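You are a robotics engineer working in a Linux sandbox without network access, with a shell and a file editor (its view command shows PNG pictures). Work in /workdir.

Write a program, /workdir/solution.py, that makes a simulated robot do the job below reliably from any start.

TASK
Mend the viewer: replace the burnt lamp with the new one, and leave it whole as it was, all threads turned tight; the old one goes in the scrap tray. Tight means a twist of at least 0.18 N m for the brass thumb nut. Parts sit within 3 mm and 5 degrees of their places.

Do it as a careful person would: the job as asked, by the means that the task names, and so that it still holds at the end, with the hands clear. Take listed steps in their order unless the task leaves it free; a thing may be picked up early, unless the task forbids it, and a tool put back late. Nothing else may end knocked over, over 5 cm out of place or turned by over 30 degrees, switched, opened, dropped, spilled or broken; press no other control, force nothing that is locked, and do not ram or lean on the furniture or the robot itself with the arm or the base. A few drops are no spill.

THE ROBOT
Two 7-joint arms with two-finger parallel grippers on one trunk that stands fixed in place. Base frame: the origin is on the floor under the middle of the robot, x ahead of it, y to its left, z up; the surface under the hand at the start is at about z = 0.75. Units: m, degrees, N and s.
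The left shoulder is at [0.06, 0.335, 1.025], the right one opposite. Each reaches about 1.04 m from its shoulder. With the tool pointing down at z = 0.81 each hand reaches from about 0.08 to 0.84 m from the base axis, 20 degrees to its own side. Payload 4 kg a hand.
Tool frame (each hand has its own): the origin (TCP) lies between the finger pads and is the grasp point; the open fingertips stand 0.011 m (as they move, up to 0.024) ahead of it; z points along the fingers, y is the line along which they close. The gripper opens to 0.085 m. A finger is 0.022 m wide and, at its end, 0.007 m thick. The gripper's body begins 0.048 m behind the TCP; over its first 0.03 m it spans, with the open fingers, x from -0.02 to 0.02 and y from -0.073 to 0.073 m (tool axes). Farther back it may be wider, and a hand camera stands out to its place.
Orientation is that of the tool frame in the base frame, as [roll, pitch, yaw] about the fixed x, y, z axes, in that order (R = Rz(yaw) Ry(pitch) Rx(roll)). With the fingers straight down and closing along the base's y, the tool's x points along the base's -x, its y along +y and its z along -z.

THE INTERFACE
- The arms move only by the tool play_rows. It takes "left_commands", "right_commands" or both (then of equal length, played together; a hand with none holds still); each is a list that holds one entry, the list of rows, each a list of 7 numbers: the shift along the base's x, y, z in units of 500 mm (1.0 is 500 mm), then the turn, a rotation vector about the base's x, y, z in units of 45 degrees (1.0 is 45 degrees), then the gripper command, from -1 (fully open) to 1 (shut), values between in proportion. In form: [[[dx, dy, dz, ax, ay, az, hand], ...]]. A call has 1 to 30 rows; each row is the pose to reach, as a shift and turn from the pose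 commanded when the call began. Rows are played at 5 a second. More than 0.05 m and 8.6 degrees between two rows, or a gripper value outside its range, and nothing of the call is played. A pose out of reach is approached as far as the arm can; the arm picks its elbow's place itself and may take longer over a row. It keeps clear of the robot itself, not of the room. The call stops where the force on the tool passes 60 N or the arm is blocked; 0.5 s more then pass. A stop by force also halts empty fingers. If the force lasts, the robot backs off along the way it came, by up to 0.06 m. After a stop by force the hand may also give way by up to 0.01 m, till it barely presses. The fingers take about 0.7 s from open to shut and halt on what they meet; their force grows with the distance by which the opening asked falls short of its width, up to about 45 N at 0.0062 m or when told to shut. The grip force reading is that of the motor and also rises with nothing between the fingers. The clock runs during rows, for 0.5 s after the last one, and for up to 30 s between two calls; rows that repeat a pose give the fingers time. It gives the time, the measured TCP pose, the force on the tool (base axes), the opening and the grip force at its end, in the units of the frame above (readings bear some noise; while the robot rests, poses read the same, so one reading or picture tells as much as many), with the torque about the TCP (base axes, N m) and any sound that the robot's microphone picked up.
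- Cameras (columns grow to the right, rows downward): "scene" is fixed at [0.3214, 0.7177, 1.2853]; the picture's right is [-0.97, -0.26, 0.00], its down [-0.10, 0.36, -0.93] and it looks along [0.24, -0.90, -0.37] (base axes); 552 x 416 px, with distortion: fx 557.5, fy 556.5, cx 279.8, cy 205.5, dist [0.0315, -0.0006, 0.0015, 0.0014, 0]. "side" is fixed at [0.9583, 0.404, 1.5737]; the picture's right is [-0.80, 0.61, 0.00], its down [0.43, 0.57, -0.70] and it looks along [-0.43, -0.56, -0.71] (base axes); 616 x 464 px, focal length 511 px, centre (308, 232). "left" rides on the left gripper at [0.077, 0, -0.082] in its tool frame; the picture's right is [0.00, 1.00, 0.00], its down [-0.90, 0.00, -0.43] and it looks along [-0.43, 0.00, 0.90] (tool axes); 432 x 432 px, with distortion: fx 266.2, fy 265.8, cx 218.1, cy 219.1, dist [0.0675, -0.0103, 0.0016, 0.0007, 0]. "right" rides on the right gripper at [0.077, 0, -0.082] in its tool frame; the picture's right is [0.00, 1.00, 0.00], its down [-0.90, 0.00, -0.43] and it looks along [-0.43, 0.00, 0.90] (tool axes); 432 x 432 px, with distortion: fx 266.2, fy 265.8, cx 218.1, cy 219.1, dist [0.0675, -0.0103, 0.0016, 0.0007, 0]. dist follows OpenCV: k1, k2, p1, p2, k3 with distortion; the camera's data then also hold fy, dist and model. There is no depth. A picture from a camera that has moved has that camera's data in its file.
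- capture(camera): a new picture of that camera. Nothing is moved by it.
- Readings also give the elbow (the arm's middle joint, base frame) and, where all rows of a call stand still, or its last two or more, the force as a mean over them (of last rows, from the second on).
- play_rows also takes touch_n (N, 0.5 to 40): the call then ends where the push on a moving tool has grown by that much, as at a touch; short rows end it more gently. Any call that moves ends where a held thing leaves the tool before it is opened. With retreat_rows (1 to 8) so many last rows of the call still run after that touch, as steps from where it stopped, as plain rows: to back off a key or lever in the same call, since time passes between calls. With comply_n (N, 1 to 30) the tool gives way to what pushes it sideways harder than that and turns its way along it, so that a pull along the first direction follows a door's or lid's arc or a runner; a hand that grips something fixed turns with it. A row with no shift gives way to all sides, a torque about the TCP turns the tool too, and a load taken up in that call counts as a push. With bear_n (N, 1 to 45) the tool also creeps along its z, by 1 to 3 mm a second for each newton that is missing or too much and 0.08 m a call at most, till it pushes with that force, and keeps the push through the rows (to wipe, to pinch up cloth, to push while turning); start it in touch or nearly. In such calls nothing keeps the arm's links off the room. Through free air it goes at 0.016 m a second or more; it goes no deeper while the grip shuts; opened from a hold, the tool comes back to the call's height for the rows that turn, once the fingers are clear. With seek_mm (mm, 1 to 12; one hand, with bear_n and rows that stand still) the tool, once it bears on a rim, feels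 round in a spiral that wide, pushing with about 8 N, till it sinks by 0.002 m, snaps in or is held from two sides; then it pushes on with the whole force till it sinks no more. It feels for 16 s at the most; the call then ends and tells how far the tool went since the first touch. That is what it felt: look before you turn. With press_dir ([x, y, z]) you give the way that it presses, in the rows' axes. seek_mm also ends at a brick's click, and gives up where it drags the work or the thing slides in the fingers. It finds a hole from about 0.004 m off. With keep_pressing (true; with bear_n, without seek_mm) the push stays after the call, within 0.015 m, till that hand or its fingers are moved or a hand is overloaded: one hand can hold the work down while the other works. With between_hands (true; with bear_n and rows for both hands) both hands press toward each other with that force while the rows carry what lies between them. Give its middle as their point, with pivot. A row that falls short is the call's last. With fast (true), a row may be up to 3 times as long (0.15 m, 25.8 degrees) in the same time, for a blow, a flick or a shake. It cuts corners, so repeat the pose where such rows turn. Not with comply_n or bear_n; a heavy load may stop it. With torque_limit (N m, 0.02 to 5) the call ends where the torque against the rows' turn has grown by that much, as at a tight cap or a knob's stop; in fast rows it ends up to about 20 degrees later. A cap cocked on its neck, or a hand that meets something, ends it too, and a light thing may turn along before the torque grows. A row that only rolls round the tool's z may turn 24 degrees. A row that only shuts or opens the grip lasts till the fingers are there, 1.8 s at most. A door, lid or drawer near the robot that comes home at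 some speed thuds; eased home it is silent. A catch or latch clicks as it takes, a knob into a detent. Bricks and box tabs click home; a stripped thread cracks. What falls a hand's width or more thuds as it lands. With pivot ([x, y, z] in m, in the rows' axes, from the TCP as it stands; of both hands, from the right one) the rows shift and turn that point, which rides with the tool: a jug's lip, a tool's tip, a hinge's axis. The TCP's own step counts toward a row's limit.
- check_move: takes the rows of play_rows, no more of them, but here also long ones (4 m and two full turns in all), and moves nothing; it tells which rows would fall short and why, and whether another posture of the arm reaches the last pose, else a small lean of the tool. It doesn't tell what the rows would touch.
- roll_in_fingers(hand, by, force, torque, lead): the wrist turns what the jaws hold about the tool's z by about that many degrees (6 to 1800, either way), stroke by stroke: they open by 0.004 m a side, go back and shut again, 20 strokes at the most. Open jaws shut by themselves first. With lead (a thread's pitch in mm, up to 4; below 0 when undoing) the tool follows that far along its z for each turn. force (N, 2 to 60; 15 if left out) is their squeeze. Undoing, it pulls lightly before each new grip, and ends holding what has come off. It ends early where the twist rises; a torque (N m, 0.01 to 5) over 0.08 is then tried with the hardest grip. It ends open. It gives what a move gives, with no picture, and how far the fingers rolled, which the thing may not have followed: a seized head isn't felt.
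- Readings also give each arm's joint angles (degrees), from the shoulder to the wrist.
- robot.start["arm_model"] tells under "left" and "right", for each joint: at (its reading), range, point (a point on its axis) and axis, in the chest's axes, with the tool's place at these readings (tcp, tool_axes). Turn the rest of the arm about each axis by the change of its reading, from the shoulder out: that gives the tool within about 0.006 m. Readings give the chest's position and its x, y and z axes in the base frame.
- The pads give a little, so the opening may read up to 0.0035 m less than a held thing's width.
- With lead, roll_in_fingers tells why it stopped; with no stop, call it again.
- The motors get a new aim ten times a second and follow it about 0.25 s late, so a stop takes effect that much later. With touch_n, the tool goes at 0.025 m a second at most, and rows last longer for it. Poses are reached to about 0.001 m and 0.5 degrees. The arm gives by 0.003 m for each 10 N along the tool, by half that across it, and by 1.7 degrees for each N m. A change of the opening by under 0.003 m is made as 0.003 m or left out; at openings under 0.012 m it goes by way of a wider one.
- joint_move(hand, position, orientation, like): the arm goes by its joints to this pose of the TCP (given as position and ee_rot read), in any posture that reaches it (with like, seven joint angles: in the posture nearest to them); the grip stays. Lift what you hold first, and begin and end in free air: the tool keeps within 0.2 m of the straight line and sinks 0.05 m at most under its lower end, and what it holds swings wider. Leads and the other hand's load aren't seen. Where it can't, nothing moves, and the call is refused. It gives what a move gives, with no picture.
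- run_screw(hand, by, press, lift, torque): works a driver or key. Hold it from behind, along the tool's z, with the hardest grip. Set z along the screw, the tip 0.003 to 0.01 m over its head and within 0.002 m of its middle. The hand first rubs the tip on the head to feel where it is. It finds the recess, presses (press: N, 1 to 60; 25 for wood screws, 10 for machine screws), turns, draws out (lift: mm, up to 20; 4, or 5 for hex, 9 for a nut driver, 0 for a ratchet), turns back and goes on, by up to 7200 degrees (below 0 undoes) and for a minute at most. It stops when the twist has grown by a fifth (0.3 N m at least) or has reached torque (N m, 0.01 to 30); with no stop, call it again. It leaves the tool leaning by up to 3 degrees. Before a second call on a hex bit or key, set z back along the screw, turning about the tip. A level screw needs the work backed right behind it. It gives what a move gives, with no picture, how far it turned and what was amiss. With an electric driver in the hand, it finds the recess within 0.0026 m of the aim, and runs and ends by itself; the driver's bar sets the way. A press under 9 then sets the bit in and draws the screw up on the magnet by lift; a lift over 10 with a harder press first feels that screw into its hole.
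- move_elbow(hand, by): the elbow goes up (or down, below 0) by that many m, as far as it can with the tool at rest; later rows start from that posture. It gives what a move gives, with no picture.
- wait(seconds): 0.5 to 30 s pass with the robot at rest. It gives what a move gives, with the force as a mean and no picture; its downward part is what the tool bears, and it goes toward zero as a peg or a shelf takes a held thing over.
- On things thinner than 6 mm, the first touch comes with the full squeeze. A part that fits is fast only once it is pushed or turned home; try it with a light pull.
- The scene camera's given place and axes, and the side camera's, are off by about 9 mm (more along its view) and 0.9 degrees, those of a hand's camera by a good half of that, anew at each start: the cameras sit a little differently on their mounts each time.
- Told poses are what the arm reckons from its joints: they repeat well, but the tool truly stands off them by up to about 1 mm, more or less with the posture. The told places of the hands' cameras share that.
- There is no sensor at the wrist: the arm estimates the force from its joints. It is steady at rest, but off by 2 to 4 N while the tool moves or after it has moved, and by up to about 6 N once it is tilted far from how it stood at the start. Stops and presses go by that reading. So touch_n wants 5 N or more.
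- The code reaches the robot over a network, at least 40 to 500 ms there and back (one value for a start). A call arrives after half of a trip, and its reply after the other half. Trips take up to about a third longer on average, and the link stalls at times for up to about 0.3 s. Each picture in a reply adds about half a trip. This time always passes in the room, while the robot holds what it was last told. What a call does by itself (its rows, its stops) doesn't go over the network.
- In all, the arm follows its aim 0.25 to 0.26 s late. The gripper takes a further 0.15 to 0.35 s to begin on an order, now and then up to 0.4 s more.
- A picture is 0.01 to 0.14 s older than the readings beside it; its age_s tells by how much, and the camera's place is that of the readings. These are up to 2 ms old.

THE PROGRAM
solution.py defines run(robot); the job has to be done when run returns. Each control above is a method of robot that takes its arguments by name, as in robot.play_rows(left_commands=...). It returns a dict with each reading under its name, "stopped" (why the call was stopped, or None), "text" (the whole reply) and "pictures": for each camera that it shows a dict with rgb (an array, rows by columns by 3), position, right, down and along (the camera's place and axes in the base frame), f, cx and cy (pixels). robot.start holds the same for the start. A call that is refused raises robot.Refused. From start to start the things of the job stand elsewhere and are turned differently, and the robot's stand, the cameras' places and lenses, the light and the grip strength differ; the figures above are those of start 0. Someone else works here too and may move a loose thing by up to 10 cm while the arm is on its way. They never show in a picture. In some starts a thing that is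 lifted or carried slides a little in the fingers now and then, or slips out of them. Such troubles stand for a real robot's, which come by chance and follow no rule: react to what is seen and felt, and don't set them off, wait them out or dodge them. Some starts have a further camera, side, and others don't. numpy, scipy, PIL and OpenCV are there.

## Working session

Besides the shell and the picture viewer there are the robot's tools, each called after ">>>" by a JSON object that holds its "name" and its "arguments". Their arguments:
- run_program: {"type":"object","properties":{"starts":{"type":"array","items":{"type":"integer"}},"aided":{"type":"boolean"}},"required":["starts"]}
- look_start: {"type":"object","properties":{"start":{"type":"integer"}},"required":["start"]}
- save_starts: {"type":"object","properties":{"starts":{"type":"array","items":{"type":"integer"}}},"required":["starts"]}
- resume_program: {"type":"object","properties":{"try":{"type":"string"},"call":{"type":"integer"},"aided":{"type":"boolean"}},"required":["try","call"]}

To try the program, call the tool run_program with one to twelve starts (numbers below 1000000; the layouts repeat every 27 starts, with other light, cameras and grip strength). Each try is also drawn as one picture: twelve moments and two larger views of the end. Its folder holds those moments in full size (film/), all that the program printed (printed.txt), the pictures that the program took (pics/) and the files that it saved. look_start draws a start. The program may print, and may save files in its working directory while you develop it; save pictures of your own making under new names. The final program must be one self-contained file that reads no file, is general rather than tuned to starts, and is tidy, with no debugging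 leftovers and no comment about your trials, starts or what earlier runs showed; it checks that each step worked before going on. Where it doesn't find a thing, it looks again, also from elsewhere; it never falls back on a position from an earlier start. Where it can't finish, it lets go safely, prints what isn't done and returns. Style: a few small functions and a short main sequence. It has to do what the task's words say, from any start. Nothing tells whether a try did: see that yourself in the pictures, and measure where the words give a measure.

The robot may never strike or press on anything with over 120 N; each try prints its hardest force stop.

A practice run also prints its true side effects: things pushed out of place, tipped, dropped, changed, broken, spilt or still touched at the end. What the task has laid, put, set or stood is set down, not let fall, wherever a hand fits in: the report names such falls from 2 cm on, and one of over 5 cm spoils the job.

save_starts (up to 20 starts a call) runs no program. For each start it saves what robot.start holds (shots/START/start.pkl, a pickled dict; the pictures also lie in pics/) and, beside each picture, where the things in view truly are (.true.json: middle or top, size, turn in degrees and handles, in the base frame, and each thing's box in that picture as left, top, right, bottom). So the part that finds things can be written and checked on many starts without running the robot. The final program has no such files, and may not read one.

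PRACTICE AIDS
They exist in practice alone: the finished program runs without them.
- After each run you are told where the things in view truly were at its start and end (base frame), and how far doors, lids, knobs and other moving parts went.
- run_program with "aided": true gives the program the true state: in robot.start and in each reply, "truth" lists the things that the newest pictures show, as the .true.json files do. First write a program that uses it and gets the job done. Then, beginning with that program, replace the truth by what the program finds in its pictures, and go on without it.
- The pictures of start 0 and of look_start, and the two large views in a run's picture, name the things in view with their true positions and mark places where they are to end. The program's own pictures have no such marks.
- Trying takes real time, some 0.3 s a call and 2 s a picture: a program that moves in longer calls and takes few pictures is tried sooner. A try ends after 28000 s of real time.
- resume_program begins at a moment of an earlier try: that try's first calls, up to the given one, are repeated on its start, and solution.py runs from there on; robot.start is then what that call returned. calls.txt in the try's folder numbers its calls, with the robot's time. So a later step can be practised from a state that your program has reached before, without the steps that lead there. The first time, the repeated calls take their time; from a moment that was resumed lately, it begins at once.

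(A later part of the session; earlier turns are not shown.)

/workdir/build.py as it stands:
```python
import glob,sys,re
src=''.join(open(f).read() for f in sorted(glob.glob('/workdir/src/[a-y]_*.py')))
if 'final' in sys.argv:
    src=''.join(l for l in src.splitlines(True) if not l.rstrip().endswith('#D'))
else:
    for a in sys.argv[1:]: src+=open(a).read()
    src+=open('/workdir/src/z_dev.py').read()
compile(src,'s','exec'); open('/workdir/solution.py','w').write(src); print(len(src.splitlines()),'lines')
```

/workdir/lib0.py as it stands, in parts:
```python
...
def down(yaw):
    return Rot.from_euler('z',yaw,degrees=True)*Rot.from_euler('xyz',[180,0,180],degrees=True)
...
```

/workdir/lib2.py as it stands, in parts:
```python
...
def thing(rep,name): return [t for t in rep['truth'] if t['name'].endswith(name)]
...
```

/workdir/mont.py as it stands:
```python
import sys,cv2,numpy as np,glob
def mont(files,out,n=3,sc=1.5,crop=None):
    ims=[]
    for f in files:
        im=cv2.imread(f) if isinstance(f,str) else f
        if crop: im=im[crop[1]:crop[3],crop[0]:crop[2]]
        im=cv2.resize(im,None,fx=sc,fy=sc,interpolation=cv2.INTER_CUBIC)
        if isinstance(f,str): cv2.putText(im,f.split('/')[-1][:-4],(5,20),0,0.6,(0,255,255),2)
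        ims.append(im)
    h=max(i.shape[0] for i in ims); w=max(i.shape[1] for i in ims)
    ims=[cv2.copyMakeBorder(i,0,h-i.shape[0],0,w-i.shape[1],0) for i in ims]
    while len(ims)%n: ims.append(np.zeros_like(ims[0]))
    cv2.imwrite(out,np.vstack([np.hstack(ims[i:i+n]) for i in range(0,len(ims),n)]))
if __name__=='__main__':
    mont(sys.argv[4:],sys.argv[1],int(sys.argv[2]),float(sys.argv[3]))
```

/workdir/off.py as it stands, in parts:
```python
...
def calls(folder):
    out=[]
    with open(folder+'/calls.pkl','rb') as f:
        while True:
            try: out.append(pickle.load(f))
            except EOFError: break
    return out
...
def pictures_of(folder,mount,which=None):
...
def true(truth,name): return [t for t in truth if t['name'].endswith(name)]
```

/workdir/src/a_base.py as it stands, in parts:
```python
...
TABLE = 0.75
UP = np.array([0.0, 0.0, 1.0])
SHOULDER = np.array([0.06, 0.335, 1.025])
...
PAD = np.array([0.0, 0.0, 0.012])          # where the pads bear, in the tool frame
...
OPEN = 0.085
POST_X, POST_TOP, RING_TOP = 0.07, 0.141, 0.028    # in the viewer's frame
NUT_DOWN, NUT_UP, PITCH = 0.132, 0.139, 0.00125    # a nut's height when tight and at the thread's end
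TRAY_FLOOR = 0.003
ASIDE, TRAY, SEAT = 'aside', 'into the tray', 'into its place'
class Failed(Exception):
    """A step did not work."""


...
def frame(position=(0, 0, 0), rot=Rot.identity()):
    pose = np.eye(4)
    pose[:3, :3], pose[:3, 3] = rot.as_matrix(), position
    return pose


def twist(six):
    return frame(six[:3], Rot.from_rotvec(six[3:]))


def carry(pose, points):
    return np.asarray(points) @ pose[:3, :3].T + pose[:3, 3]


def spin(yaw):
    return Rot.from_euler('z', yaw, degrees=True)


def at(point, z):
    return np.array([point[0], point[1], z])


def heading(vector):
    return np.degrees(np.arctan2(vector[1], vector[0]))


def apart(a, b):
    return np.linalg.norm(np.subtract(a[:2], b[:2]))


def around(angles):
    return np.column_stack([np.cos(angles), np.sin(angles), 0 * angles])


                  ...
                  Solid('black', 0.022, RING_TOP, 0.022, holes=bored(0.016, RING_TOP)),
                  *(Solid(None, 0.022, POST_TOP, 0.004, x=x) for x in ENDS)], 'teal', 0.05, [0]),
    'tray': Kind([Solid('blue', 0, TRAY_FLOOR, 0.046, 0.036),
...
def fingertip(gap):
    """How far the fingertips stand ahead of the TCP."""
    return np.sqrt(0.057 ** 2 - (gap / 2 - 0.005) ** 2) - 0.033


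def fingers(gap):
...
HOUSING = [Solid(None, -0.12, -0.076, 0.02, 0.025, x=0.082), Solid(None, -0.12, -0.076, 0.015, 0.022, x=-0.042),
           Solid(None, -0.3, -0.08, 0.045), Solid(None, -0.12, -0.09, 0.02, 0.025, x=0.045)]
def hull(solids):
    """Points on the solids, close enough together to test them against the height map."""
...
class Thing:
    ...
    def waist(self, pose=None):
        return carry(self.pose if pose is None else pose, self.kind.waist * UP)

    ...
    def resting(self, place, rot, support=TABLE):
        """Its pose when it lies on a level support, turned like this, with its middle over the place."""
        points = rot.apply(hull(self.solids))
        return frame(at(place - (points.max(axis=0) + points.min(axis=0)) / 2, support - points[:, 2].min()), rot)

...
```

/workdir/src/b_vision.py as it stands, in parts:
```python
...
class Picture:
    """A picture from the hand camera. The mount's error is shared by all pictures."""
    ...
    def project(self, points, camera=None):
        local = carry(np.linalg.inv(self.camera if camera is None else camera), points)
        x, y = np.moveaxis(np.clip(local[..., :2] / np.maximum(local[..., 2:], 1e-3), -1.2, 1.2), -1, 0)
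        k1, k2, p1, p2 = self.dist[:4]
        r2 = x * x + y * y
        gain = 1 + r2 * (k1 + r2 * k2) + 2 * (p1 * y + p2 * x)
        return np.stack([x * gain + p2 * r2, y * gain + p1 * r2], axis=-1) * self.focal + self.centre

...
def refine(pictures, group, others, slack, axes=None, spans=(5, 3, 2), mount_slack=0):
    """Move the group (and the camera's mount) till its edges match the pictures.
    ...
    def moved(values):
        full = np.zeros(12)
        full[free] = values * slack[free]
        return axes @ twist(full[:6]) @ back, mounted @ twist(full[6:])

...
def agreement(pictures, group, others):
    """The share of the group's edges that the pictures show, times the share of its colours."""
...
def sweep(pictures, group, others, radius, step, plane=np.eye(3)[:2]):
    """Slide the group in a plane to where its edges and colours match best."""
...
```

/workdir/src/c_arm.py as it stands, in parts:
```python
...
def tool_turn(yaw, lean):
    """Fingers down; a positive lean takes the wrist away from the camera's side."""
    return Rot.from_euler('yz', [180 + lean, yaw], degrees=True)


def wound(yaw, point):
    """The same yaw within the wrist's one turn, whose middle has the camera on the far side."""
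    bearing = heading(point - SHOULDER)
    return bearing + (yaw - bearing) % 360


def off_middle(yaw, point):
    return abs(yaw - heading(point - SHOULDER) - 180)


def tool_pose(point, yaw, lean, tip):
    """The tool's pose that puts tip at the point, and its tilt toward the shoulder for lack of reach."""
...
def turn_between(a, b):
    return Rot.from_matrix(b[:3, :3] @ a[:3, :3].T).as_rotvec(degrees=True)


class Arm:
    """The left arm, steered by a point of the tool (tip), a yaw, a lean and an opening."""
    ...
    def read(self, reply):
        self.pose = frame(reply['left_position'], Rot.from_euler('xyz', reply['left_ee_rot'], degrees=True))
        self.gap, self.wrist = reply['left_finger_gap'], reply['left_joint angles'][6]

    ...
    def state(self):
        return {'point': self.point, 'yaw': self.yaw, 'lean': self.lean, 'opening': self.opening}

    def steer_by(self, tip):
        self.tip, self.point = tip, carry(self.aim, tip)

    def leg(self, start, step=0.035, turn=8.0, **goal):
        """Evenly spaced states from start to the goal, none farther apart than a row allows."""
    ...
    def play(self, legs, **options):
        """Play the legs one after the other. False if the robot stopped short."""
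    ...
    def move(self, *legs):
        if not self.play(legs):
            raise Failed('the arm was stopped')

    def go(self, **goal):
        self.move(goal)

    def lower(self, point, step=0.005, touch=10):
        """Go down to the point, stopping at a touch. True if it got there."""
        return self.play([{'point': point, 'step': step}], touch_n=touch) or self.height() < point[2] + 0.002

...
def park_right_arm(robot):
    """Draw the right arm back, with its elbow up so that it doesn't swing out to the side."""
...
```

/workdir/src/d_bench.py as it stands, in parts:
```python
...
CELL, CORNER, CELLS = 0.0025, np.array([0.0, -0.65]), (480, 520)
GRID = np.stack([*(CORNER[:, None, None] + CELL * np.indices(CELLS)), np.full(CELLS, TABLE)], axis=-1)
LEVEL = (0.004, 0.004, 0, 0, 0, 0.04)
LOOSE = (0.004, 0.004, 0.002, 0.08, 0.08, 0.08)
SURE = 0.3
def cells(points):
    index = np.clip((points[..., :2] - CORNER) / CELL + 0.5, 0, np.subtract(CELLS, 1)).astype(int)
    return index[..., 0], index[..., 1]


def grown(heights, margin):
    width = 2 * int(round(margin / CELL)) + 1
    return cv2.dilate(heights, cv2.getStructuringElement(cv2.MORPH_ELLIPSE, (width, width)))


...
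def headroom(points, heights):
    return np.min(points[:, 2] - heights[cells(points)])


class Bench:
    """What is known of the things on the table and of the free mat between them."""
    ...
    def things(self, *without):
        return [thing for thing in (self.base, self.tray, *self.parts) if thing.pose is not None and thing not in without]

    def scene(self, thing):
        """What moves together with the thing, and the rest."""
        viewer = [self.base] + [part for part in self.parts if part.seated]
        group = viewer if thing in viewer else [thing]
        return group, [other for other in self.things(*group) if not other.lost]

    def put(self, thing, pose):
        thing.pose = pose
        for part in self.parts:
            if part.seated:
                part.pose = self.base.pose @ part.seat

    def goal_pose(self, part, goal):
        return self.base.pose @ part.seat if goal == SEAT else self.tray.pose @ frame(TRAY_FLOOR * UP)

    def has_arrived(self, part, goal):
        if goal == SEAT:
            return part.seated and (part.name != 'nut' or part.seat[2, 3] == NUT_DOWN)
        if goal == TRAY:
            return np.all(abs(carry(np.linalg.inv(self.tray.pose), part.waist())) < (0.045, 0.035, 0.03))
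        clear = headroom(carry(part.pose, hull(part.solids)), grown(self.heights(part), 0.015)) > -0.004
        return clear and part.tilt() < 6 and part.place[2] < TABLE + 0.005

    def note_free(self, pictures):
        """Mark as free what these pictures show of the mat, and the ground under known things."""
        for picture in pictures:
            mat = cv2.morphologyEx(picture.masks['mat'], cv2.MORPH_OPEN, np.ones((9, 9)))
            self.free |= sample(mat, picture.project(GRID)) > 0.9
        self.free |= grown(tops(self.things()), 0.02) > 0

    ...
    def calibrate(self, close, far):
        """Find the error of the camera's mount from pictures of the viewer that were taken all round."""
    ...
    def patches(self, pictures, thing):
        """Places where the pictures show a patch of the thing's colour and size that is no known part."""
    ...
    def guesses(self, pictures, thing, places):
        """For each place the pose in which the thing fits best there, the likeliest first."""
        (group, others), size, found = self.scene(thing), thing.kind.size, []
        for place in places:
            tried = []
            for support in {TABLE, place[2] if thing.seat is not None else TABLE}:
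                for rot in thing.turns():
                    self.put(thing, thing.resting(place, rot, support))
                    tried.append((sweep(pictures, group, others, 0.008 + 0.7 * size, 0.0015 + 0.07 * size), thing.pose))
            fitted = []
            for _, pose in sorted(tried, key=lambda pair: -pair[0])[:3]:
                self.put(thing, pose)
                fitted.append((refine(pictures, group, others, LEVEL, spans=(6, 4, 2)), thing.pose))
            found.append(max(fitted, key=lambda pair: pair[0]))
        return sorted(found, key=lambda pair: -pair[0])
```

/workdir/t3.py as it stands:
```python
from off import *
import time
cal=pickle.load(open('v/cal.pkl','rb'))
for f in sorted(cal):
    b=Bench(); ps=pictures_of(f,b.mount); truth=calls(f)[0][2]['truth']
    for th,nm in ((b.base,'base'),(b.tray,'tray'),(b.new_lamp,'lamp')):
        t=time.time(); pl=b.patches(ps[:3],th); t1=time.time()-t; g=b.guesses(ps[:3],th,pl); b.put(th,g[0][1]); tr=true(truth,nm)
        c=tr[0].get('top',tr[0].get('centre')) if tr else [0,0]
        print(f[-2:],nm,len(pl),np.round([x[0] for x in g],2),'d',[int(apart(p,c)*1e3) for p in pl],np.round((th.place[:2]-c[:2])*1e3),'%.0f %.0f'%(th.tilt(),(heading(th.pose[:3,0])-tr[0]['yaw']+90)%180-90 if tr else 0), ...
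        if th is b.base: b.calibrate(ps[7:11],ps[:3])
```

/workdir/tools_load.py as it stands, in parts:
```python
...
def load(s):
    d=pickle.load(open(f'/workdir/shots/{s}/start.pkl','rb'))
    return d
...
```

```bash
cd /workdir; python3 - <<'EOF'
p='src/b_vision.py'; s=open(p).read()
s+='''

def stands_out(pictures, thing):
    """The share of the thing's surroundings in the pictures that is of another colour than itself."""
    same = [np.zeros(1)]
    for picture in pictures:
        outline = cv2.convexHull(picture.project(carry(thing.pose, hull(thing.solids))).astype(np.int32))
        patch = picture.masks[thing.kind.colour]
        inner = cv2.dilate(cv2.fillConvexPoly(0 * patch, outline, 1), np.ones((7, 7)))
        same.append(patch[cv2.dilate(inner, np.ones((11, 11))) > inner])
    return 1 - np.concatenate(same).mean()
'''
open(p,'w').write(s)
p='src/d_bench.py'; s=open(p).read()
s=s.replace("fitted.append((refine(pictures, group, others, LEVEL, spans=(6, 4, 2)), thing.pose))","fit = refine(pictures, group, others, LEVEL, spans=(6, 4, 2))\n                fitted.append((fit * stands_out(pictures, thing), thing.pose))")
s=s.replace("0.008 + 0.7 * size, 0.0015 + 0.07 * size","0.004 + size, 0.0012 + 0.07 * size")
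open(p,'w').write(s)
p='src/a_base.py'; s=open(p).read()
s=s.replace("'teal', 0.05, [0])","'teal', 0.08, [0])")
open(p,'w').write(s)
EOF
python3 t3.py | grep -v tray
```

```text
27 base 1 [0.49] d [46] [5. 2.] 0 1 0.0 2.2s
27 lamp 6 [0.84 0.28 0.13 0.09 0.   0.  ] d [2, 443, 303, 162, 229, 349] [1. 0.] 0 -80 0.1 5.2s
29 base 2 [0.52 0.13] d [18, 340] [-1. -5.] 0 -1 0.0 4.1s
29 lamp 6 [0.73 0.12 0.08 0.04 0.   0.  ] d [4, 279, 214, 168, 554, 440] [1. 0.] 0 -33 0.1 5.5s
31 base 1 [0.56] d [29] [-8.  1.] 0 -0 0.0 2.4s
31 lamp 6 [0.74 0.32 0.26 0.23 0.13 0.08] d [2, 253, 819, 81, 208, 667] [-0.  1.] 0 83 0.1 5.6s
32 base 1 [0.44] d [10] [8. 2.] 0 -1 0.0 2.3s
32 lamp 6 [0.7  0.15 0.13 0.13 0.   0.  ] d [3, 156, 123, 122, 222, 292] [-0.  0.] 0 53 0.1 5.6s
34 base 1 [0.5] d [32] [ 4. -7.] 0 -1 0.0 2.4s
34 lamp 6 [0.69 0.25 0.21 0.17 0.14 0.  ] d [4, 189, 208, 186, 719, 538] [1. 2.] 0 -2 0.1 6.0s
37 base 2 [0.56 0.07] d [37, 302] [1. 1.] 0 -0 0.1 4.8s
37 lamp 6 [0.8  0.29 0.15 0.11 0.   0.  ] d [2, 98, 159, 213, 227, 158] [0. 1.] 0 39 0.3 6.7s
40 base 2 [0.48 0.09] d [46, 267] [-1.  4.] 0 -0 0.0 4.5s
40 lamp 6 [0.78 0.19 0.18 0.06 0.   0.  ] d [2, 774, 597, 173, 119, 234] [0. 1.] 0 51 0.1 6.1s
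42 base 1 [0.51] d [16] [-3.  4.] 0 -0 0.0 2.3s
42 lamp 6 [0.75 0.35 0.34 0.16 0.06 0.  ] d [3, 458, 378, 313, 245, 580] [ 0. -0.] 0 32 0.1 6.0s
45 base 2 [0.5  0.11] d [28, 352] [-5.  1.] 0 -0 0.0 4.3s
45 lamp 6 [0.76 0.31 0.27 0.19 0.12 0.11] d [3, 162, 210, 124, 155, 373] [-1.  0.] 0 87 0.1 6.5s
48 base 1 [0.41] d [19] [-1. -7.] 0 1 0.0 2.3s
48 lamp 6 [0.75 0.34 0.28 0.15 0.02 0.  ] d [1, 215, 185, 181, 444, 603] [1. 0.] 0 -14 0.1 5.8s
51 base 2 [0.52 0.1 ] d [9, 324] [2. 7.] 0 1 0.1 4.3s
51 lamp 6 [0.66 0.38 0.27 0.23 0.08 0.07] d [1, 427, 213, 178, 417, 488] [ 0. -0.] 0 24 0.1 6.2s
53 base 2 [0.32 0.08] d [22, 258] [  1. -10.] 0 -1 0.0 4.3s
53 lamp 6 [0.61 0.22 0.21 0.19 0.   0.  ] d [2, 248, 208, 186, 370, 549] [-1.  2.] 0 -64 0.1 5.3s
```

```bash
cd /workdir; cat > src/e_plan.py <<'EOF'


# ---------------------------------------------------------------- planning

SLACK = 0.014    # how much wider than a part the fingers open
NO_WAY = 50


class Grip(namedtuple('Grip', 'tip cant side')):
    """How a part sits in the fingers: its waist in the tool frame, the lean at which it
    stands upright, and its yaw less the hand's."""

    def pose(self, part):
        return frame(self.tip, tool_turn(0, self.cant).inv() * spin(self.side)) @ frame(-part.kind.waist * UP)

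    def lean(self):
        """The lean for setting it down: upright if the hand can, else on its side."""
        return self.cant if abs(self.cant) < 56 else self.cant - 90 * np.sign(self.cant)


def cant_of(part, tool):
    up = part.pose[:3, 2] @ tool[:3, :3]
    return np.degrees(np.arctan2(up[0], -up[2]))


def pad_point(part, lean):
    """Where the pads meet the part's waist, so that their lowest corner keeps to its room."""
    room = part.kind.room if part.tilt() < 45 else min(0.012, part.waist()[2] - carry(part.pose, hull(part.solids))[:, 2].min() - 0.0025)
    sin, cos = np.sin(np.radians(lean)), np.cos(np.radians(lean))
    inset = 0.011 * min(1, room / (0.011 * abs(sin) + 0.003 * cos))
    return np.array([np.sign(sin) * (inset - 0.011), 0, fingertip(part.kind.width) - (room - inset * abs(sin)) / cos])


def yaws_at(point, yaws=None):
    if yaws is None:
        return heading(point - SHOULDER) + np.arange(30, 331, 15)
    return [wound(yaw, point) for yaw in yaws]


def grip_yaws(part):
    """The hand's yaws in which the pads close squarely on the part."""
    if part.round and not 10 < part.tilt() < 170:
        return yaws_at(part.waist())
    quarters = (0, 180) if part.name != 'bridge' else (90, 270) if part.tilt() > 45 else (0, 90, 180, 270)
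    return yaws_at(part.waist(), heading(part.pose[:3, 2 if part.round else 0]) + np.array(quarters))


def nut_lean(nut, seat):
    """The hand stands upright over a nut, unless it is too far away for that."""
    tilt = tool_pose(at(seat[:3, 3], TABLE + NUT_UP + nut.kind.waist), 0, 0, PAD)[1]
    return 0.0 if tilt < 3 else 1.75 * tilt


class Planner:
    """Chooses how the hand stands when it takes a part and when it sets it down."""

    def __init__(self, bench, part, yaw):
        self.bench, self.part, self.yaw = bench, part, yaw
        self.hand = hull(fingers(part.kind.width + SLACK) + HOUSING)
        self.heights = bench.heights(part)
        self.maps = [grown(self.heights, margin) for margin in (0.0025, 0.0075, 0.015)]

    def cost(self, point, yaw, lean, tip, seated):
        """How awkward it is for the hand to stand so; NO_WAY or more where it can't."""
        points = carry(tool_pose(point, yaw, lean, tip)[0], self.hand)
        tight = [headroom(points, heights) < 0.001 for heights in self.maps] + [off_middle(yaw, point) > 156]
        lifted = at(point, TABLE + POST_TOP + self.part.kind.waist) if seated and self.part.seat[0, 3] or not self.part.round else point
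        tilt = tool_pose(lifted if seated else point + 0.02 * UP, yaw, lean, tip)[1]
        return (np.dot(tight, (NO_WAY, 3, 0.7, NO_WAY)) + 0.4 * tilt ** 2 + abs(lean) / 15
                + (off_middle(yaw, point) / 140) ** 4 + abs(yaw - self.yaw) / 500)

    def landing(self, grip, pose, seated=False):
        """The cost and the best yaw for setting the part down in this pose."""
        point = self.part.waist(pose)
        yaws = yaws_at(point, None if self.part.round else [heading(pose[:3, 0]) - grip.side])
        return min((self.cost(point, yaw, grip.lean(), grip.tip, seated), yaw) for yaw in yaws)

    def taking(self, goal):
        """The yaw, the lean and the grip for taking the part to this goal."""
        part, leans = self.part, (0, 10, -10, 20, -20, 30, -30, 45, -45)
        if part.name == 'nut' and (part.seated or goal == SEAT):
            leans = [nut_lean(part, self.bench.goal_pose(part, SEAT))]
        ways = []
        for lean in leans:
            tip = pad_point(part, lean)
            for yaw in grip_yaws(part):
                side = heading(part.pose[:3, 0]) - yaw
                grip = Grip(tip, cant_of(part, frame(rot=tool_turn(yaw, lean))), side if part.round else 90 * round(side / 90))
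                cost = self.cost(part.waist(), yaw, lean, tip, part.seated) + abs(grip.lean()) / 15 + 8 * (grip.lean() != grip.cant)
                ways.append((cost + NO_WAY * (abs(grip.lean()) > 56), yaw, lean, grip))
        best = (NO_WAY,)
        for cost, yaw, lean, grip in sorted(ways, key=lambda way: way[0]):
            if cost < best[0] and goal != ASIDE:
                cost += self.landing(grip, self.bench.goal_pose(part, goal), goal == SEAT)[0]
            if cost < best[0]:
                best = cost, yaw, lean, grip
        note('plan', part.name, goal, best)  #D
        if best[0] >= NO_WAY:
            raise Failed(f'there is no room to take the {part.name}')
        return best[1:]

    def parking(self, grip, near):
        """A pose on the free mat for the held part, and the hand's yaw for it."""
        low, tall = (cv2.distanceTransform(np.uint8(self.heights < TABLE + z), cv2.DIST_L2, 3) * CELL for z in (0.001, 0.065))
        spots = GRID[::6, ::6].reshape(-1, 3)
        spots = spots[(abs(np.linalg.norm((spots - SHOULDER)[:, :2], axis=1) - 0.51) < 0.17) & (low[cells(spots)] > 0.03)]
        ways = []
        for yaw in range(0, 360, 30):
            pose = self.part.resting(np.zeros(3), tool_turn(yaw, grip.lean()) * Rot.from_matrix(grip.pose(self.part)[:3, :3]))
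            under = cells(spots[:, None] + carry(pose, hull(self.part.solids))[::3])
            crowding = 100 * np.maximum(0, 0.055 - low[under].min(axis=1)) + 30 * np.maximum(0, 0.09 - tall[under].min(axis=1))
            costs = crowding + 20 * np.maximum(0, 0.38 - spots[:, 0]) + 6 * np.linalg.norm((spots - near)[:, :2], axis=1)
            for index in np.argsort(costs + NO_WAY * (low[under].min(axis=1) < 0.015))[:12]:
                there = frame(at(spots[index], 0)) @ pose
                point = self.part.waist(there)
                ways.append((costs[index] + self.cost(point, wound(yaw, point), grip.lean(), grip.tip, False), there, wound(yaw, point)))
        cost, pose, yaw = min(ways, key=lambda way: way[0], default=(NO_WAY, None, None))
        if cost >= NO_WAY:
            raise Failed(f'there is no room to set down the {self.part.name}')
        return pose, yaw
EOF
cat > src/f_job.py <<'EOF'


# ---------------------------------------------------------------- the work

NUDGES = 0.001 * np.array([(0, 0, 0), (0, 0, 0), (1, 0, 0), (-1, 0, 0), (0, 1, 0), (0, -1, 0)])
TIGHT = 0.2    # N m


class Job:
    def __init__(self, robot):
        self.robot, self.arm, self.bench = robot, Arm(robot), Bench()
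        self.held, self.grip = None, None

    def hold(self, part, grip=None):
        self.held, self.grip = part, grip
        self.arm.least_gap = part.kind.width - 0.008 if part else 0.0
        self.arm.steer_by(grip.tip if part else self.arm.tip)

    def travel(self, point, yaw, lean):
        """Go to the point, or as close above it as is safe, over whatever stands between."""
        arm, opening = self.arm, 0.0 if self.held else OPEN
        body = hull(fingers(arm.gap if self.held else OPEN) + HOUSING)
        if self.held:
            body = np.vstack([body, carry(self.grip.pose(self.held), hull(self.held.solids))])
        heights = grown(self.bench.heights(self.held), 0.0175)
        path = [(arm.state(), arm.aim)] + arm.leg(arm.state(), 0.02 if self.held else 0.03, point=point, yaw=yaw, lean=lean, opening=opening)
        lacks = [0.022 - headroom(carry(pose, body), heights) for _, pose in path]
        levels = np.array([state['point'][2] for state, _ in path])
        safe = ndimage.maximum_filter1d(levels + lacks, 3)
        levels = np.maximum(levels, np.minimum(np.maximum.accumulate(safe), np.maximum.accumulate(safe[::-1])[::-1]))
        legs = [{**state, 'point': at(state['point'], level)} for (state, _), level in zip(path, levels)]
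        if levels[0] > arm.point[2] + 0.003:
            arm.go(point=legs[0]['point'], step=0.012 if self.held else 0.025)
        arm.move(*legs[1:])

    # ------------------------------------------------------------ looking

    def picture(self):
        shot = self.robot.capture(camera='left')['pictures']['left']
        if self.held:
            self.held.pose = self.arm.pose @ self.grip.pose(self.held)
        return Picture(shot, self.arm.pose, self.arm.gap, self.bench.mount)

    def overview(self, *places):
        """Pictures from high above these places."""
        pictures = []
        for place in sorted(places, key=lambda place: place[1], reverse=bool(self.arm.point[1] > 0)):
            point = at(place, 1.08)
            self.travel(point, heading(point - SHOULDER) / 2 + 180, 12.0)
            pictures.append(self.picture())
        return pictures

    def strip(self, x):
        return self.overview(*((x, y) for y in (0.22, 0.0, -0.22)))

    def views(self, point, yaws):
        pictures = []
        for yaw in sorted(yaws, reverse=bool(self.arm.yaw > np.mean(yaws))):
            self.travel(point, yaw, 0.0)
            pictures.append(self.picture())
        return pictures

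    def confirm(self, picture, thing):
        """Fit a thing to a picture of where it should be. It counts as lost if it isn't there."""
        group, others = self.bench.scene(thing)
        poses = [member.pose for member in group]
        score = refine([picture], group, others, LEVEL, spans=(4, 3, 2) if group[0] is self.bench.base else (8, 5, 3, 2))
        culprit = group[0]
        if score > SURE and thing.seated:
            score, culprit = agreement([picture], [thing], self.bench.things(thing)), thing
        note_fit('confirm', thing, score, poses[group.index(thing)])  #D
        if score < SURE:
            for member, pose in zip(group, poses):
                member.pose = pose
            culprit.lost, culprit.seated = True, False
            raise Failed(f'the {culprit.name} is not where it should be')

    def look_closely(self, thing):
        """Look at a guess from two sides and settle how the thing lies. True if it is there."""
        bench, place = self.bench, carry(thing.pose, hull(thing.solids)).mean(axis=0)
        support = carry(thing.pose, hull(thing.solids))[:, 2].min()
        point = place + (0.1 + thing.kind.size) * UP
        pictures = self.views(point, heading(point - SHOULDER) + np.array([135, 225]))
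        group, others = bench.scene(thing)
        score, pose = bench.guesses(pictures, thing, [at(place, support)])[0]
        bench.put(thing, pose)
        if thing.seat is not None:
            score = refine(pictures, group, others, LOOSE, axes=frame(thing.waist())) * stands_out(pictures, thing)
            score = max(score, bench.try_seat(pictures, thing, score))
        note_fit('close', thing, score, pose)  #D
        return score > SURE

    def search(self, thing, pictures=None):
        """Find a thing anew: round its last place first, then all over the bench."""
        bench, last = self.bench, thing.pose
        for x in (None, 0.54, 0.42, 0.64):
            pictures = self.strip(x) if x else pictures or self.overview(last[:3, 3])
            guesses = bench.guesses(pictures, thing, bench.patches(pictures, thing))
            if thing.seat is not None and last is not None and apart(last[:3, 3], bench.goal_pose(thing, SEAT)[:3, 3]) < 0.01:
                guesses.insert(0, (1, bench.goal_pose(thing, SEAT)))
            note('search', thing.name, x, [(round(score, 2), pose[:3, 3].round(3).tolist()) for score, pose in guesses])  #D
            for score, pose in guesses[:3]:
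                bench.put(thing, pose)
                if score > 0.1 and self.look_closely(thing):
                    if last is not None and not thing.round and not thing.seated and thing.pose[:3, 0] @ last[:3, 0] < 0:
                        bench.put(thing, thing.pose @ frame(rot=spin(180)))
                    thing.lost = False
                    return
            bench.put(thing, last)
        raise Hopeless(f'the {thing.name} is not to be found')

    def survey(self):
        """Find the viewer, true up the camera on it, then find the tray, the new lamp and the free mat."""
        bench, far = self.bench, []
        for x in (0.54, 0.62, 0.46):
            far += self.strip(x)
            for score, pose in bench.guesses(far[-3:], bench.base, bench.patches(far[-3:], bench.base))[:1]:
                bench.put(bench.base, pose)
                point = at(bench.base.place, TABLE + 0.225)
                yaws = np.array(yaws_at(point, heading(pose[:3, 0]) + np.arange(45, 360, 90)))
                close = self.views(point, np.clip(yaws, *(heading(point - SHOULDER) + np.array([30, 330]))))
                score = bench.calibrate(close, far)
                note_fit('calibrated', bench.base, score, pose); note(bench.mount)  #D
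                if score > 0.45:
                    bench.note_free(close + far)
                    self.search(bench.tray, far)
                    self.search(bench.new_lamp, far)
                    return bench.note_free([])
                bench.mount[:] = np.eye(4)
        raise Hopeless('the viewer is not to be found')

    def check_hold(self, picture):
        """Measure how the held part sits in the fingers. Gives how far it has slid since the last look."""
        part, tool, old = self.held, self.arm.pose, self.grip
        axes, others, start = tool @ frame(old.tip), self.bench.scene(part)[1], part.pose
        slack, tried = (0.003, 0.0005, 0.003, 0.005, 0.1, 0.005), []
        for pitch in (None, 0, 0.15, -0.15, 0.3, -0.3):
            part.pose = axes @ twist([0, 0, 0, 0, pitch or 0, 0]) @ np.linalg.inv(axes) @ start
            if pitch is not None:
                sweep([picture], [part], others, 0.009, 0.001, tool[:3, [0, 2]].T)
            tried.append((refine([picture], [part], others, slack, axes) + 0.05 * (pitch is None), part.pose))
        score, part.pose = max(tried, key=lambda pair: pair[0])
        self.hold(part, Grip(carry(np.linalg.inv(tool), part.waist()), cant_of(part, tool), old.side))
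        note('hold', part.name, np.round([t[0] for t in tried], 2), ((self.grip.tip - old.tip) * 1e3).round(1), round(self.grip.cant - old.cant, 1)); note_fit('held', part, score, start)  #D
        if score < SURE:
            self.hold(part, old)
            raise Failed(f'the {part.name} sits badly in the fingers')
        return np.linalg.norm(self.grip.tip - old.tip) + 0.001 * abs(self.grip.cant - old.cant)

    # ------------------------------------------------------------ threads

    def swing(self, nut):
        """The yaws between which the hand can turn the nut and stay true to its axis."""
        middle, lean = heading(nut.place - SHOULDER) + 180, nut_lean(nut, nut.pose)
        half = max([30] + [half for half in range(30, 136, 5)
                           if tool_pose(nut.waist(), middle + half, lean, pad_point(nut, lean))[1] < 3.2])
        return middle - half, middle + half

    def regrip(self, nut, yaw):
        """Let go of the nut, wind the hand to this yaw and grip it again."""
        arm, lean = self.arm, nut_lean(nut, nut.pose)
        self.hold(None)
        arm.go(opening=nut.kind.width + SLACK)
        arm.steer_by(pad_point(nut, lean))
        arm.move({'point': nut.waist() + (0.015 if lean else 0.003) * UP, 'lean': lean},
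                 {'yaw': yaw, 'turn': 8 if lean else 23}, {}, {'point': nut.waist(), 'step': 0.008})
        self.close_on(nut, Grip(arm.tip, lean, 0))

    def turn(self, nut, yaw, pace, **options):
        """Turn the held nut to this yaw, following its thread. False if the turn was stopped."""
        arm, start = self.arm, self.arm.yaw

        def height(end):
            return np.clip(nut.seat[2, 3] + (end - start) / 360 * PITCH, NUT_DOWN, NUT_UP)

        point = arm.point + (height(yaw) - nut.seat[2, 3]) * UP
        done = arm.play([{'point': point, 'yaw': yaw, 'turn': min(pace, 6) if arm.lean else pace}], **options)
        nut.seat[2, 3] = height(arm.yaw)
        self.bench.put(self.bench.base, self.bench.base.pose)
        return done

    def pulls_free(self):
        start = self.arm.point
        for lift in (0.004, 0.008):
            before = self.arm.height()
            self.arm.go(point=start + lift * UP)
            if self.arm.height() < before + 0.0028:
                self.arm.go(point=start)
                return False
        return True

    def unscrew(self, nut):
        low, high = self.swing(nut)
        for _ in range(int(3600 / (high - low))):
            self.turn(nut, high, 23)
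            if nut.seat[2, 3] > NUT_UP - 0.0008 and self.pulls_free():
                nut.seat[2, 3] = NUT_UP
                return
            self.regrip(nut, low)
        raise Failed('the nut does not come off')

    def tighten(self, nut):
        """Run the nut down, then turn slowly till it has three times resisted the twist asked for."""
        (low, high), resisted = self.swing(nut), 0
        self.turn(nut, low, 8)
        for _ in range(int(4200 / (high - low)) + 6):
            self.regrip(nut, high)
            if nut.seat[2, 3] > NUT_DOWN + 0.0013:
                self.turn(nut, low, 23)
                continue
            resisted = 0 if self.turn(nut, low, 6, torque_limit=TIGHT + 0.04) else resisted + 1
            note('tighten', resisted, round(high - self.arm.yaw))  #D
            if resisted == 3:
                nut.seat[2, 3] = NUT_DOWN
                return
        nut.seat[2, 3] = NUT_UP
        raise Failed('the nut does not tighten')

    # ------------------------------------------------------------ handling

    def close_on(self, part, grip):
        self.arm.go(opening=0.0)
        if abs(self.arm.gap - part.kind.width + 0.0005) > 0.004:
            part.lost, part.seated = True, False
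            raise Failed(f'the fingers missed the {part.name}')
        self.hold(part, grip)

    def pick(self, part, goal):
        arm = self.arm
        yaw, lean, grip = Planner(self.bench, part, arm.yaw).taking(goal)
        arm.steer_by(grip.tip)
        self.travel(part.waist() + 0.06 * UP, yaw, lean)
        self.confirm(self.picture(), part)
        yaw, lean, grip = Planner(self.bench, part, arm.yaw).taking(goal)
        arm.steer_by(grip.tip)
        if abs(yaw - arm.yaw) > 10 or abs(lean - arm.lean) > 5:
            self.travel(part.waist() + 0.06 * UP, yaw, lean)
        arm.go(point=at(part.waist(), arm.point[2]), yaw=yaw, lean=lean, opening=part.kind.width + SLACK)
        if not arm.lower(part.waist()):
            raise Failed(f'the fingers met something on the way to the {part.name}')
        self.close_on(part, grip)
        if part.name == 'nut' and part.seated:
            self.unscrew(part)
        part.seated = False

    def aim(self, pose, height):
        """Bring the held part upright over this pose, at a height above it."""
        part, arm = self.held, self.arm
        yaw = arm.yaw if part.round else arm.yaw + (heading(pose[:3, 0]) - self.grip.side - arm.yaw + 180) % 360 - 180
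        point = part.waist(pose) + height * UP
        arm.go(point=at(point, max(point[2], arm.point[2])), yaw=yaw, lean=self.grip.lean())
        if arm.point[2] > point[2] + 0.001 and not arm.lower(point):
            raise Failed(f'the {part.name} met something on its way down')

    def insert(self, part):
        """Lower the held part onto its post or ring, feeling for the way in."""
        bench, arm = self.bench, self.arm
        mouth = (RING_TOP if part.round and not part.seat[0, 3] else POST_TOP) - part.seat[2, 3]
        self.aim(bench.goal_pose(part, SEAT), mouth + 0.008)
        for nudge in NUDGES:
            picture = self.picture()
            self.check_hold(picture)
            self.confirm(picture, bench.base)
            seat = frame(nudge) @ bench.goal_pose(part, SEAT)
            self.aim(seat, mouth + 0.004)
            if part.name == 'nut':
                if arm.lower(part.waist(seat) - 0.0015 * UP, 0.0015) or arm.height() < part.waist(seat)[2] + 0.001:
                    return
            elif arm.lower(part.waist(seat) + (mouth - 0.005) * UP, 0.0015, 7) and self.check_hold(self.picture()) < 0.003:
                arm.lower(part.waist(seat))
                self.check_hold(self.picture())
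                if part.place[2] < seat[2, 3] + 0.0025 and part.tilt() < 5:
                    return
            note('nudge', part.name)  #D
            arm.go(point=at(arm.point, part.waist(seat)[2] + mouth + 0.008), step=0.01)
        raise Failed(f'the {part.name} does not go into its place')

    def place(self, goal):
        part, bench, arm = self.held, self.bench, self.arm
        planner = Planner(bench, part, arm.yaw)
        if goal == ASIDE:
            pose, yaw = planner.parking(self.grip, arm.point)
        else:
            pose = bench.goal_pose(part, goal)
            yaw = planner.landing(self.grip, pose, goal == SEAT)[1]
        self.travel(part.waist(pose), yaw, self.grip.lean())
        picture = self.picture()
        self.check_hold(picture)
        if goal != ASIDE:
            self.confirm(picture, bench.base if goal == SEAT else bench.tray)
        if goal == SEAT:
            self.insert(part)
            part.seated = True
            bench.put(bench.base, bench.base.pose)
            if part.name == 'nut':
                self.tighten(part)
        else:
            self.aim(pose if goal == ASIDE else bench.goal_pose(part, goal), 0)
            lying = Rot.from_matrix((arm.pose @ self.grip.pose(part))[:3, :3])
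            part.pose = part.resting(carry(arm.pose @ self.grip.pose(part), hull(part.solids)).mean(axis=0), squared(lying), TABLE + TRAY_FLOOR * (goal == TRAY))
        self.let_go()
        self.travel(part.waist() + 0.06 * UP, arm.yaw, arm.lean)
        self.confirm(self.picture(), part)

    def let_go(self):
        self.hold(None)
        self.arm.go(opening=min(OPEN, max(self.arm.gap + SLACK, self.arm.opening)))

    def sort_out(self):
        """After a mishap: find what is lost, and set aside what is still in the hand."""
        part = self.held
        if part and (part.seated or self.arm.gap < self.arm.least_gap):
            part.pose = self.arm.pose @ self.grip.pose(part)
            part.lost, part.seated = True, False
            self.hold(None)
        if not self.held and not self.arm.opening:
            self.let_go()
        for thing in self.bench.things():
            if thing.lost:
                self.search(thing)
        if self.held:
            self.place(ASIDE)

    def bring(self, part, goal):
        """Bring a part to its goal, starting over when something slips, jams or has been moved."""
        for _ in range(10):
            try:
                self.sort_out()
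                if self.bench.has_arrived(part, goal):
                    return
                note('==', part.name, goal)  #D
                stage = goal if part.tilt() < 15 else ASIDE
                self.pick(part, stage)
                self.place(stage)
            except Failed as mishap:
                print(f'Starting over: {mishap}.')
                note('!! mishap', mishap)  #D
        raise Hopeless(f'the {part.name} could not be set {goal}')

    def withdraw(self):
        """Set down what the hand still holds and take the hand up and away."""
        for step in (lambda: self.held and not self.held.seated and self.place(ASIDE), self.let_go,
                     lambda: self.travel(at(self.arm.point, max(1.06, self.arm.point[2])), self.arm.yaw, self.arm.lean)):
            try:
                step()
            except (Failed, self.robot.Refused) as mishap:
                print(f'While withdrawing: {mishap}.')


def run(robot):
    job = Job(robot)
    bench = job.bench
    stack = [bench.diffuser, bench.plate, *bench.sleeves, bench.bridge, *bench.nuts]
    steps = ([(part, ASIDE) for part in reversed(stack)] + [(bench.burnt_lamp, TRAY)]
             + [(part, SEAT) for part in [bench.new_lamp, *stack]])
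    try:
        park_right_arm(robot)
        job.survey()
        while steps:
            job.bring(*steps[0])
            del steps[0]
    except (Failed, Hopeless, robot.Refused) as why:
        note(traceback.format_exc())  #D
        print(f'Stopped, because {why}. Not done:', ', '.join(f'{part.name} {goal}' for part, goal in steps))
    job.withdraw()
EOF
rm -f src/e_job.py
python3 - <<'EOF'
p='/workdir/src/a_base.py'; s=open(p).read()
s=s.replace('''    """A step did not work."""
''','''    """A step did not work, but may be tried again."""


class Hopeless(Exception):
    """The job can't be finished."""
''')
s=s.replace('''def around(angles):''','''def squared(rot):
    """The nearest turn that leaves one of a thing's own axes upright."""
    up = rot.inv().apply(UP)
    axis = np.sign(up) * (abs(up) == abs(up).max())
    return Rot.from_rotvec(np.cross(rot.apply(axis), UP)) * rot


def around(angles):''')
open(p,'w').write(s)
p='/workdir/src/d_bench.py'; s=open(p).read()
s+='''
    def try_seat(self, pictures, part, rival):
        """Take a part as seated if it fits there about as well as anywhere else. Gives that fit, or 0."""
        pose, fits = part.pose, []
        for z in np.arange(NUT_DOWN, NUT_UP + 1e-6, 0.001) if part.name == 'nut' else [part.seat[2, 3]]:
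            part.pose = self.base.pose @ frame(at(part.seat[:3, 3], z))
            fits.append((refine(pictures, *self.scene(part), (0.0005, 0.0005, 0, 0, 0, 0), spans=(2,)), z))
        fit, z = max(fits)
        part.pose = pose
        if fit < max(SURE, 0.9 * rival):
            return 0
        part.seat[2, 3], part.seated = z + 1e-6, True
        self.put(self.base, self.base.pose)
        return fit
'''
s=s.replace("        clear = headroom(","        clear = not part.seated and headroom(")
open(p,'w').write(s)
EOF
cat > src/z_dev.py <<'EOF'

# ---------------------------------------------------------------- development only
import pickle, traceback, time
np.set_printoptions(suppress=True,precision=4,linewidth=250)
LOG=open('log.txt','w'); DEV={'truth':None,'t':0}
def note(*a): print(*a,file=LOG,flush=True)
def note_move(s,rep,legs,options):
    extra=' | '.join(l for l in rep['text'].split('\n') if not l.startswith(('t:','left_','right_','chest','left joints','right joints','stops so far')))[:260]
    note('  m t%.1f %s y%.0f l%.1f e%.1f err %s r%s F%s gap %.4f %s %s'%(rep['t'],s.point,s.yaw,s.lean,tool_pose(s.point,s.yaw,s.lean,s.tip)[1],np.round((s.pose-s.aim)[:3,3]*1e3,1),np.round(turn_between(s.aim,s.pose),1),np.array(rep['left_force']),s.gap,options or '',extra))
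def note_fit(tag,thing,score,before):
    top=max(s.high for s in thing.solids); c=carry(thing.pose,UP*(0.003 if thing.name=='tray' else top/2)); err=''
    ts=[t for t in DEV['truth'] or [] if t['name'].endswith(thing.name.split()[-1]) and ('top' if thing.name=='tray' else 'centre') in t]
    if ts:
        t=min(ts,key=lambda t:np.linalg.norm(c-t.get('centre',t.get('top')))); err='err %s tilt %s dyaw %.1f'%(np.round((c-t.get('centre',t.get('top')))*1e3,1),t.get('tilt'),0 if thing.round else (heading(thing.pose[:3,0])-t['yaw']+90)%180-90)
    note('FIT',tag,thing.name,'%.2f'%score,thing.place,'tilt %.1f'%thing.tilt(),'moved',np.round((thing.place-before[:3,3])*1e3,1),err)
class Recorder:
    def __init__(s,robot):
        s.robot,s.start,s.Refused,s.calls,s.n=robot,robot.start,robot.Refused,[],0; s.keep('start',{},robot.start)
    def keep(s,name,kw,rep):
        r=dict(rep); DEV['t']=rep.get('t',DEV['t'])
        if name=='capture': DEV['truth']=rep.get('truth')
        if r.get('pictures'):
            r['pictures']={c:{**p,'rgb':cv2.imencode('.png',p['rgb'])[1].tobytes()} for c,p in r['pictures'].items()}
            if name=='capture':
                s.n+=1; note('  pic',s.n-1,'call',len(s.calls))
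                j=DEV.get('job')
                if j: r['state']=dict(mount=j.bench.mount.copy(),things=[(t.pose,t.seated,t.lost,None if t.seat is None else t.seat.copy()) for t in (j.bench.base,j.bench.tray,*j.bench.parts)],held=j.held and j.bench.parts.index(j.held),grip=j.grip and tuple(j.grip),free=np.packbits(j.bench.free))
        with open('calls.pkl','ab') as f: pickle.dump((name,kw,r),f)
        s.calls.append(name)
    def __getattr__(s,name):
        def call(**kw):
            rep=getattr(s.robot,name)(**kw); s.keep(name,kw,rep); return rep
        return call
_run=run; _init=Job.__init__
def _new(self,robot): _init(self,robot); DEV['job']=self
Job.__init__=_new
def run(robot):
    try: _run(Recorder(robot)); note('END t',DEV['t'])
    except Exception: note(traceback.format_exc()); print('CRASH')
EOF
python3 build.py
```

```text
1200 lines
```

```bash
cd /workdir; wc -l src/*; cat > t4.py <<'EOF'
from off import *
import time
cal=pickle.load(open('v/cal.pkl','rb')); ims=[]
for f in sorted(cal):
    b=Bench(); b.mount[:]=cal[f][0]; b.put(b.base,cal[f][1]); ps=pictures_of(f,b.mount); truth=calls(f)[0][2]['truth']
    t=true(truth,'tray')[0]; b.tray.pose=frame(at(t['top'],.75),spin(t['yaw'])); b.new_lamp.pose=frame(at(true(truth,'lamp')[0]['centre'],.75))
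    b.note_free(ps[:3]+ps[7:11]); t0=time.time(); s=f[-2:]+' '
    stack=[b.diffuser,b.plate,*b.sleeves,b.bridge,*b.nuts]; yaw=180
    for part,goal in [(p,ASIDE) for p in stack[::-1]]+[(b.burnt_lamp,TRAY)]+[(p,SEAT) for p in [b.new_lamp,*stack]]:
        if part is b.new_lamp: ims.append(cv2.applyColorMap(np.uint8(np.clip((b.heights()-.75)**.5*550,0,255))[40:400][::-1,::-1],cv2.COLORMAP_JET))
        try:
            P=Planner(b,part,yaw); y,l,g=P.taking(goal); c=P.cost(part.waist(),y,l,g.tip,part.seated); h=y-heading(part.place-SHOULDER); part.seated=False
            if goal==ASIDE: pose,yaw=P.parking(g,part.place); c2=0
            else: pose=b.goal_pose(part,goal); c2,yaw=P.landing(g,pose,goal==SEAT)
            part.pose=pose; part.seated=goal==SEAT
            s+='%s:%.0f/%.0f(%.0f,%.0f) '%(part.name[:2],h,l,c,c2)
        except Failed as e: s+='[%s] '%e
    print(s,'%.1fs'%(time.time()-t0))
mont(ims,'v/a.png',4,0.8)
EOF
python3 t4.py
```

```text
  233 src/a_base.py
  168 src/b_vision.py
  128 src/c_arm.py
  147 src/d_bench.py
  120 src/e_plan.py
  365 src/f_job.py
   39 src/z_dev.py
 1200 total
27 nu:195/0(0,0) nu:195/0(0,0) br:160/0(0,0) sl:165/0(1,0) sl:150/0(1,0) pl:160/0(0,0) di:210/0(0,0) bu:195/10(1,5) ne:210/10(1,1) di:165/0(0,0) pl:133/0(0,0) sl:165/0(0,1) sl:165/0(0,1) br:142/0(0,0) nu:180/0(0,0) nu:165/0(0,0)  1.7s
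29 nu:195/0(0,0) nu:180/0(0,0) br:158/0(0,0) sl:180/0(1,0) sl:165/0(1,0) pl:158/0(0,0) di:105/0(0,0) bu:120/10(1,4) ne:180/10(1,1) di:165/0(0,0) pl:127/0(0,0) sl:150/0(0,1) sl:165/0(0,1) br:157/0(0,0) nu:150/0(0,0) nu:165/0(0,0)  1.7s
31 nu:210/0(0,0) nu:210/18(1,0) br:219/10(1,0) sl:240/0(1,0) sl:180/10(2,0) pl:219/0(0,0) di:180/0(0,0) bu:180/10(1,9) ne:180/0(0,0) di:195/0(0,0) pl:222/0(0,0) sl:195/10(1,2) sl:195/0(0,1) br:148/10(1,1) nu:120/18(1,1) nu:225/0(0,0)  2.5s
32 nu:135/9(1,0) nu:255/0(0,0) br:192/10(1,0) sl:210/10(1,0) sl:210/0(2,0) pl:102/10(1,0) di:240/0(0,0) bu:240/0(0,1) ne:210/0(0,0) di:240/0(0,0) pl:188/10(1,1) sl:120/0(0,2) sl:120/10(1,1) br:216/10(1,1) nu:180/0(0,0) nu:135/9(1,1)  2.3s
34 nu:165/0(0,0) nu:150/0(0,0) br:218/0(0,0) sl:210/0(1,0) sl:195/0(1,0) pl:128/0(0,0) di:180/0(0,0) bu:180/0(0,4) ne:195/0(2,0) di:165/0(0,0) pl:179/0(0,0) sl:120/0(0,1) sl:120/0(0,1) br:124/0(0,0) nu:165/0(0,0) nu:150/0(0,0)  1.6s
37 nu:150/0(0,0) nu:135/0(0,0) br:199/0(0,0) sl:210/0(1,0) sl:195/0(1,0) pl:109/0(0,0) di:240/0(0,0) bu:255/10(1,4) ne:210/0(0,0) di:135/0(0,0) pl:218/0(0,0) sl:120/0(0,1) sl:135/0(0,1) br:132/0(0,0) nu:135/0(0,0) nu:150/0(0,0)  1.7s
40 nu:180/10(1,0) nu:180/0(0,0) br:242/0(0,0) sl:210/10(1,0) sl:210/0(1,0) pl:152/0(0,0) di:195/0(0,0) bu:240/20(5,7) ne:180/0(0,0) di:195/0(0,0) pl:188/0(0,0) sl:150/0(0,1) sl:135/10(1,1) br:134/0(0,0) nu:180/0(0,0) nu:165/10(1,1)  2.2s
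42 nu:180/0(0,0) nu:165/0(0,0) br:225/0(0,0) sl:195/0(1,0) sl:195/0(1,0) pl:135/0(0,0) di:180/0(0,0) bu:180/0(0,1) ne:210/10(1,1) di:165/0(0,0) pl:168/0(0,0) sl:120/0(0,1) sl:135/0(0,1) br:112/0(0,0) nu:165/0(0,0) nu:150/0(0,0)  1.5s
45 nu:180/0(0,0) nu:165/0(0,0) br:235/0(0,0) sl:240/0(1,0) sl:210/0(1,0) pl:145/0(0,0) di:195/0(0,0) bu:60/20(6,5) ne:180/0(0,0) di:210/0(0,0) pl:179/0(0,0) sl:150/0(0,1) sl:150/0(0,1) br:135/0(0,0) nu:150/0(0,0) nu:150/0(0,0)  1.6s
48 nu:150/0(0,0) nu:135/0(0,0) br:198/0(0,0) sl:210/0(2,0) sl:195/0(1,0) pl:108/0(0,0) di:150/0(0,0) bu:150/-10(2,5) ne:120/0(0,0) di:165/0(0,0) pl:106/0(0,0) sl:120/0(0,1) sl:150/0(0,2) br:103/0(0,0) nu:135/0(0,0) nu:150/0(0,0)  2.0s
51 nu:165/0(3,0) nu:165/0(0,0) br:133/0(0,0) sl:165/10(1,0) sl:165/0(1,0) pl:133/0(0,0) di:180/0(0,0) bu:180/0(0,1) ne:150/0(0,0) di:165/0(0,0) pl:116/0(0,0) sl:135/0(0,1) sl:150/10(1,1) br:150/0(0,0) nu:165/0(0,0) nu:150/0(0,3)  2.0s
53 nu:165/0(3,0) nu:150/0(0,0) br:216/0(0,0) sl:195/10(1,0) sl:180/0(1,0) pl:126/0(0,0) di:165/0(0,0) bu:165/10(1,5) ne:195/0(0,0) di:195/0(0,0) pl:152/0(0,0) sl:120/0(0,1) sl:135/10(1,1) br:171/0(0,0) nu:195/0(0,0) nu:165/0(0,3)  2.2s
```

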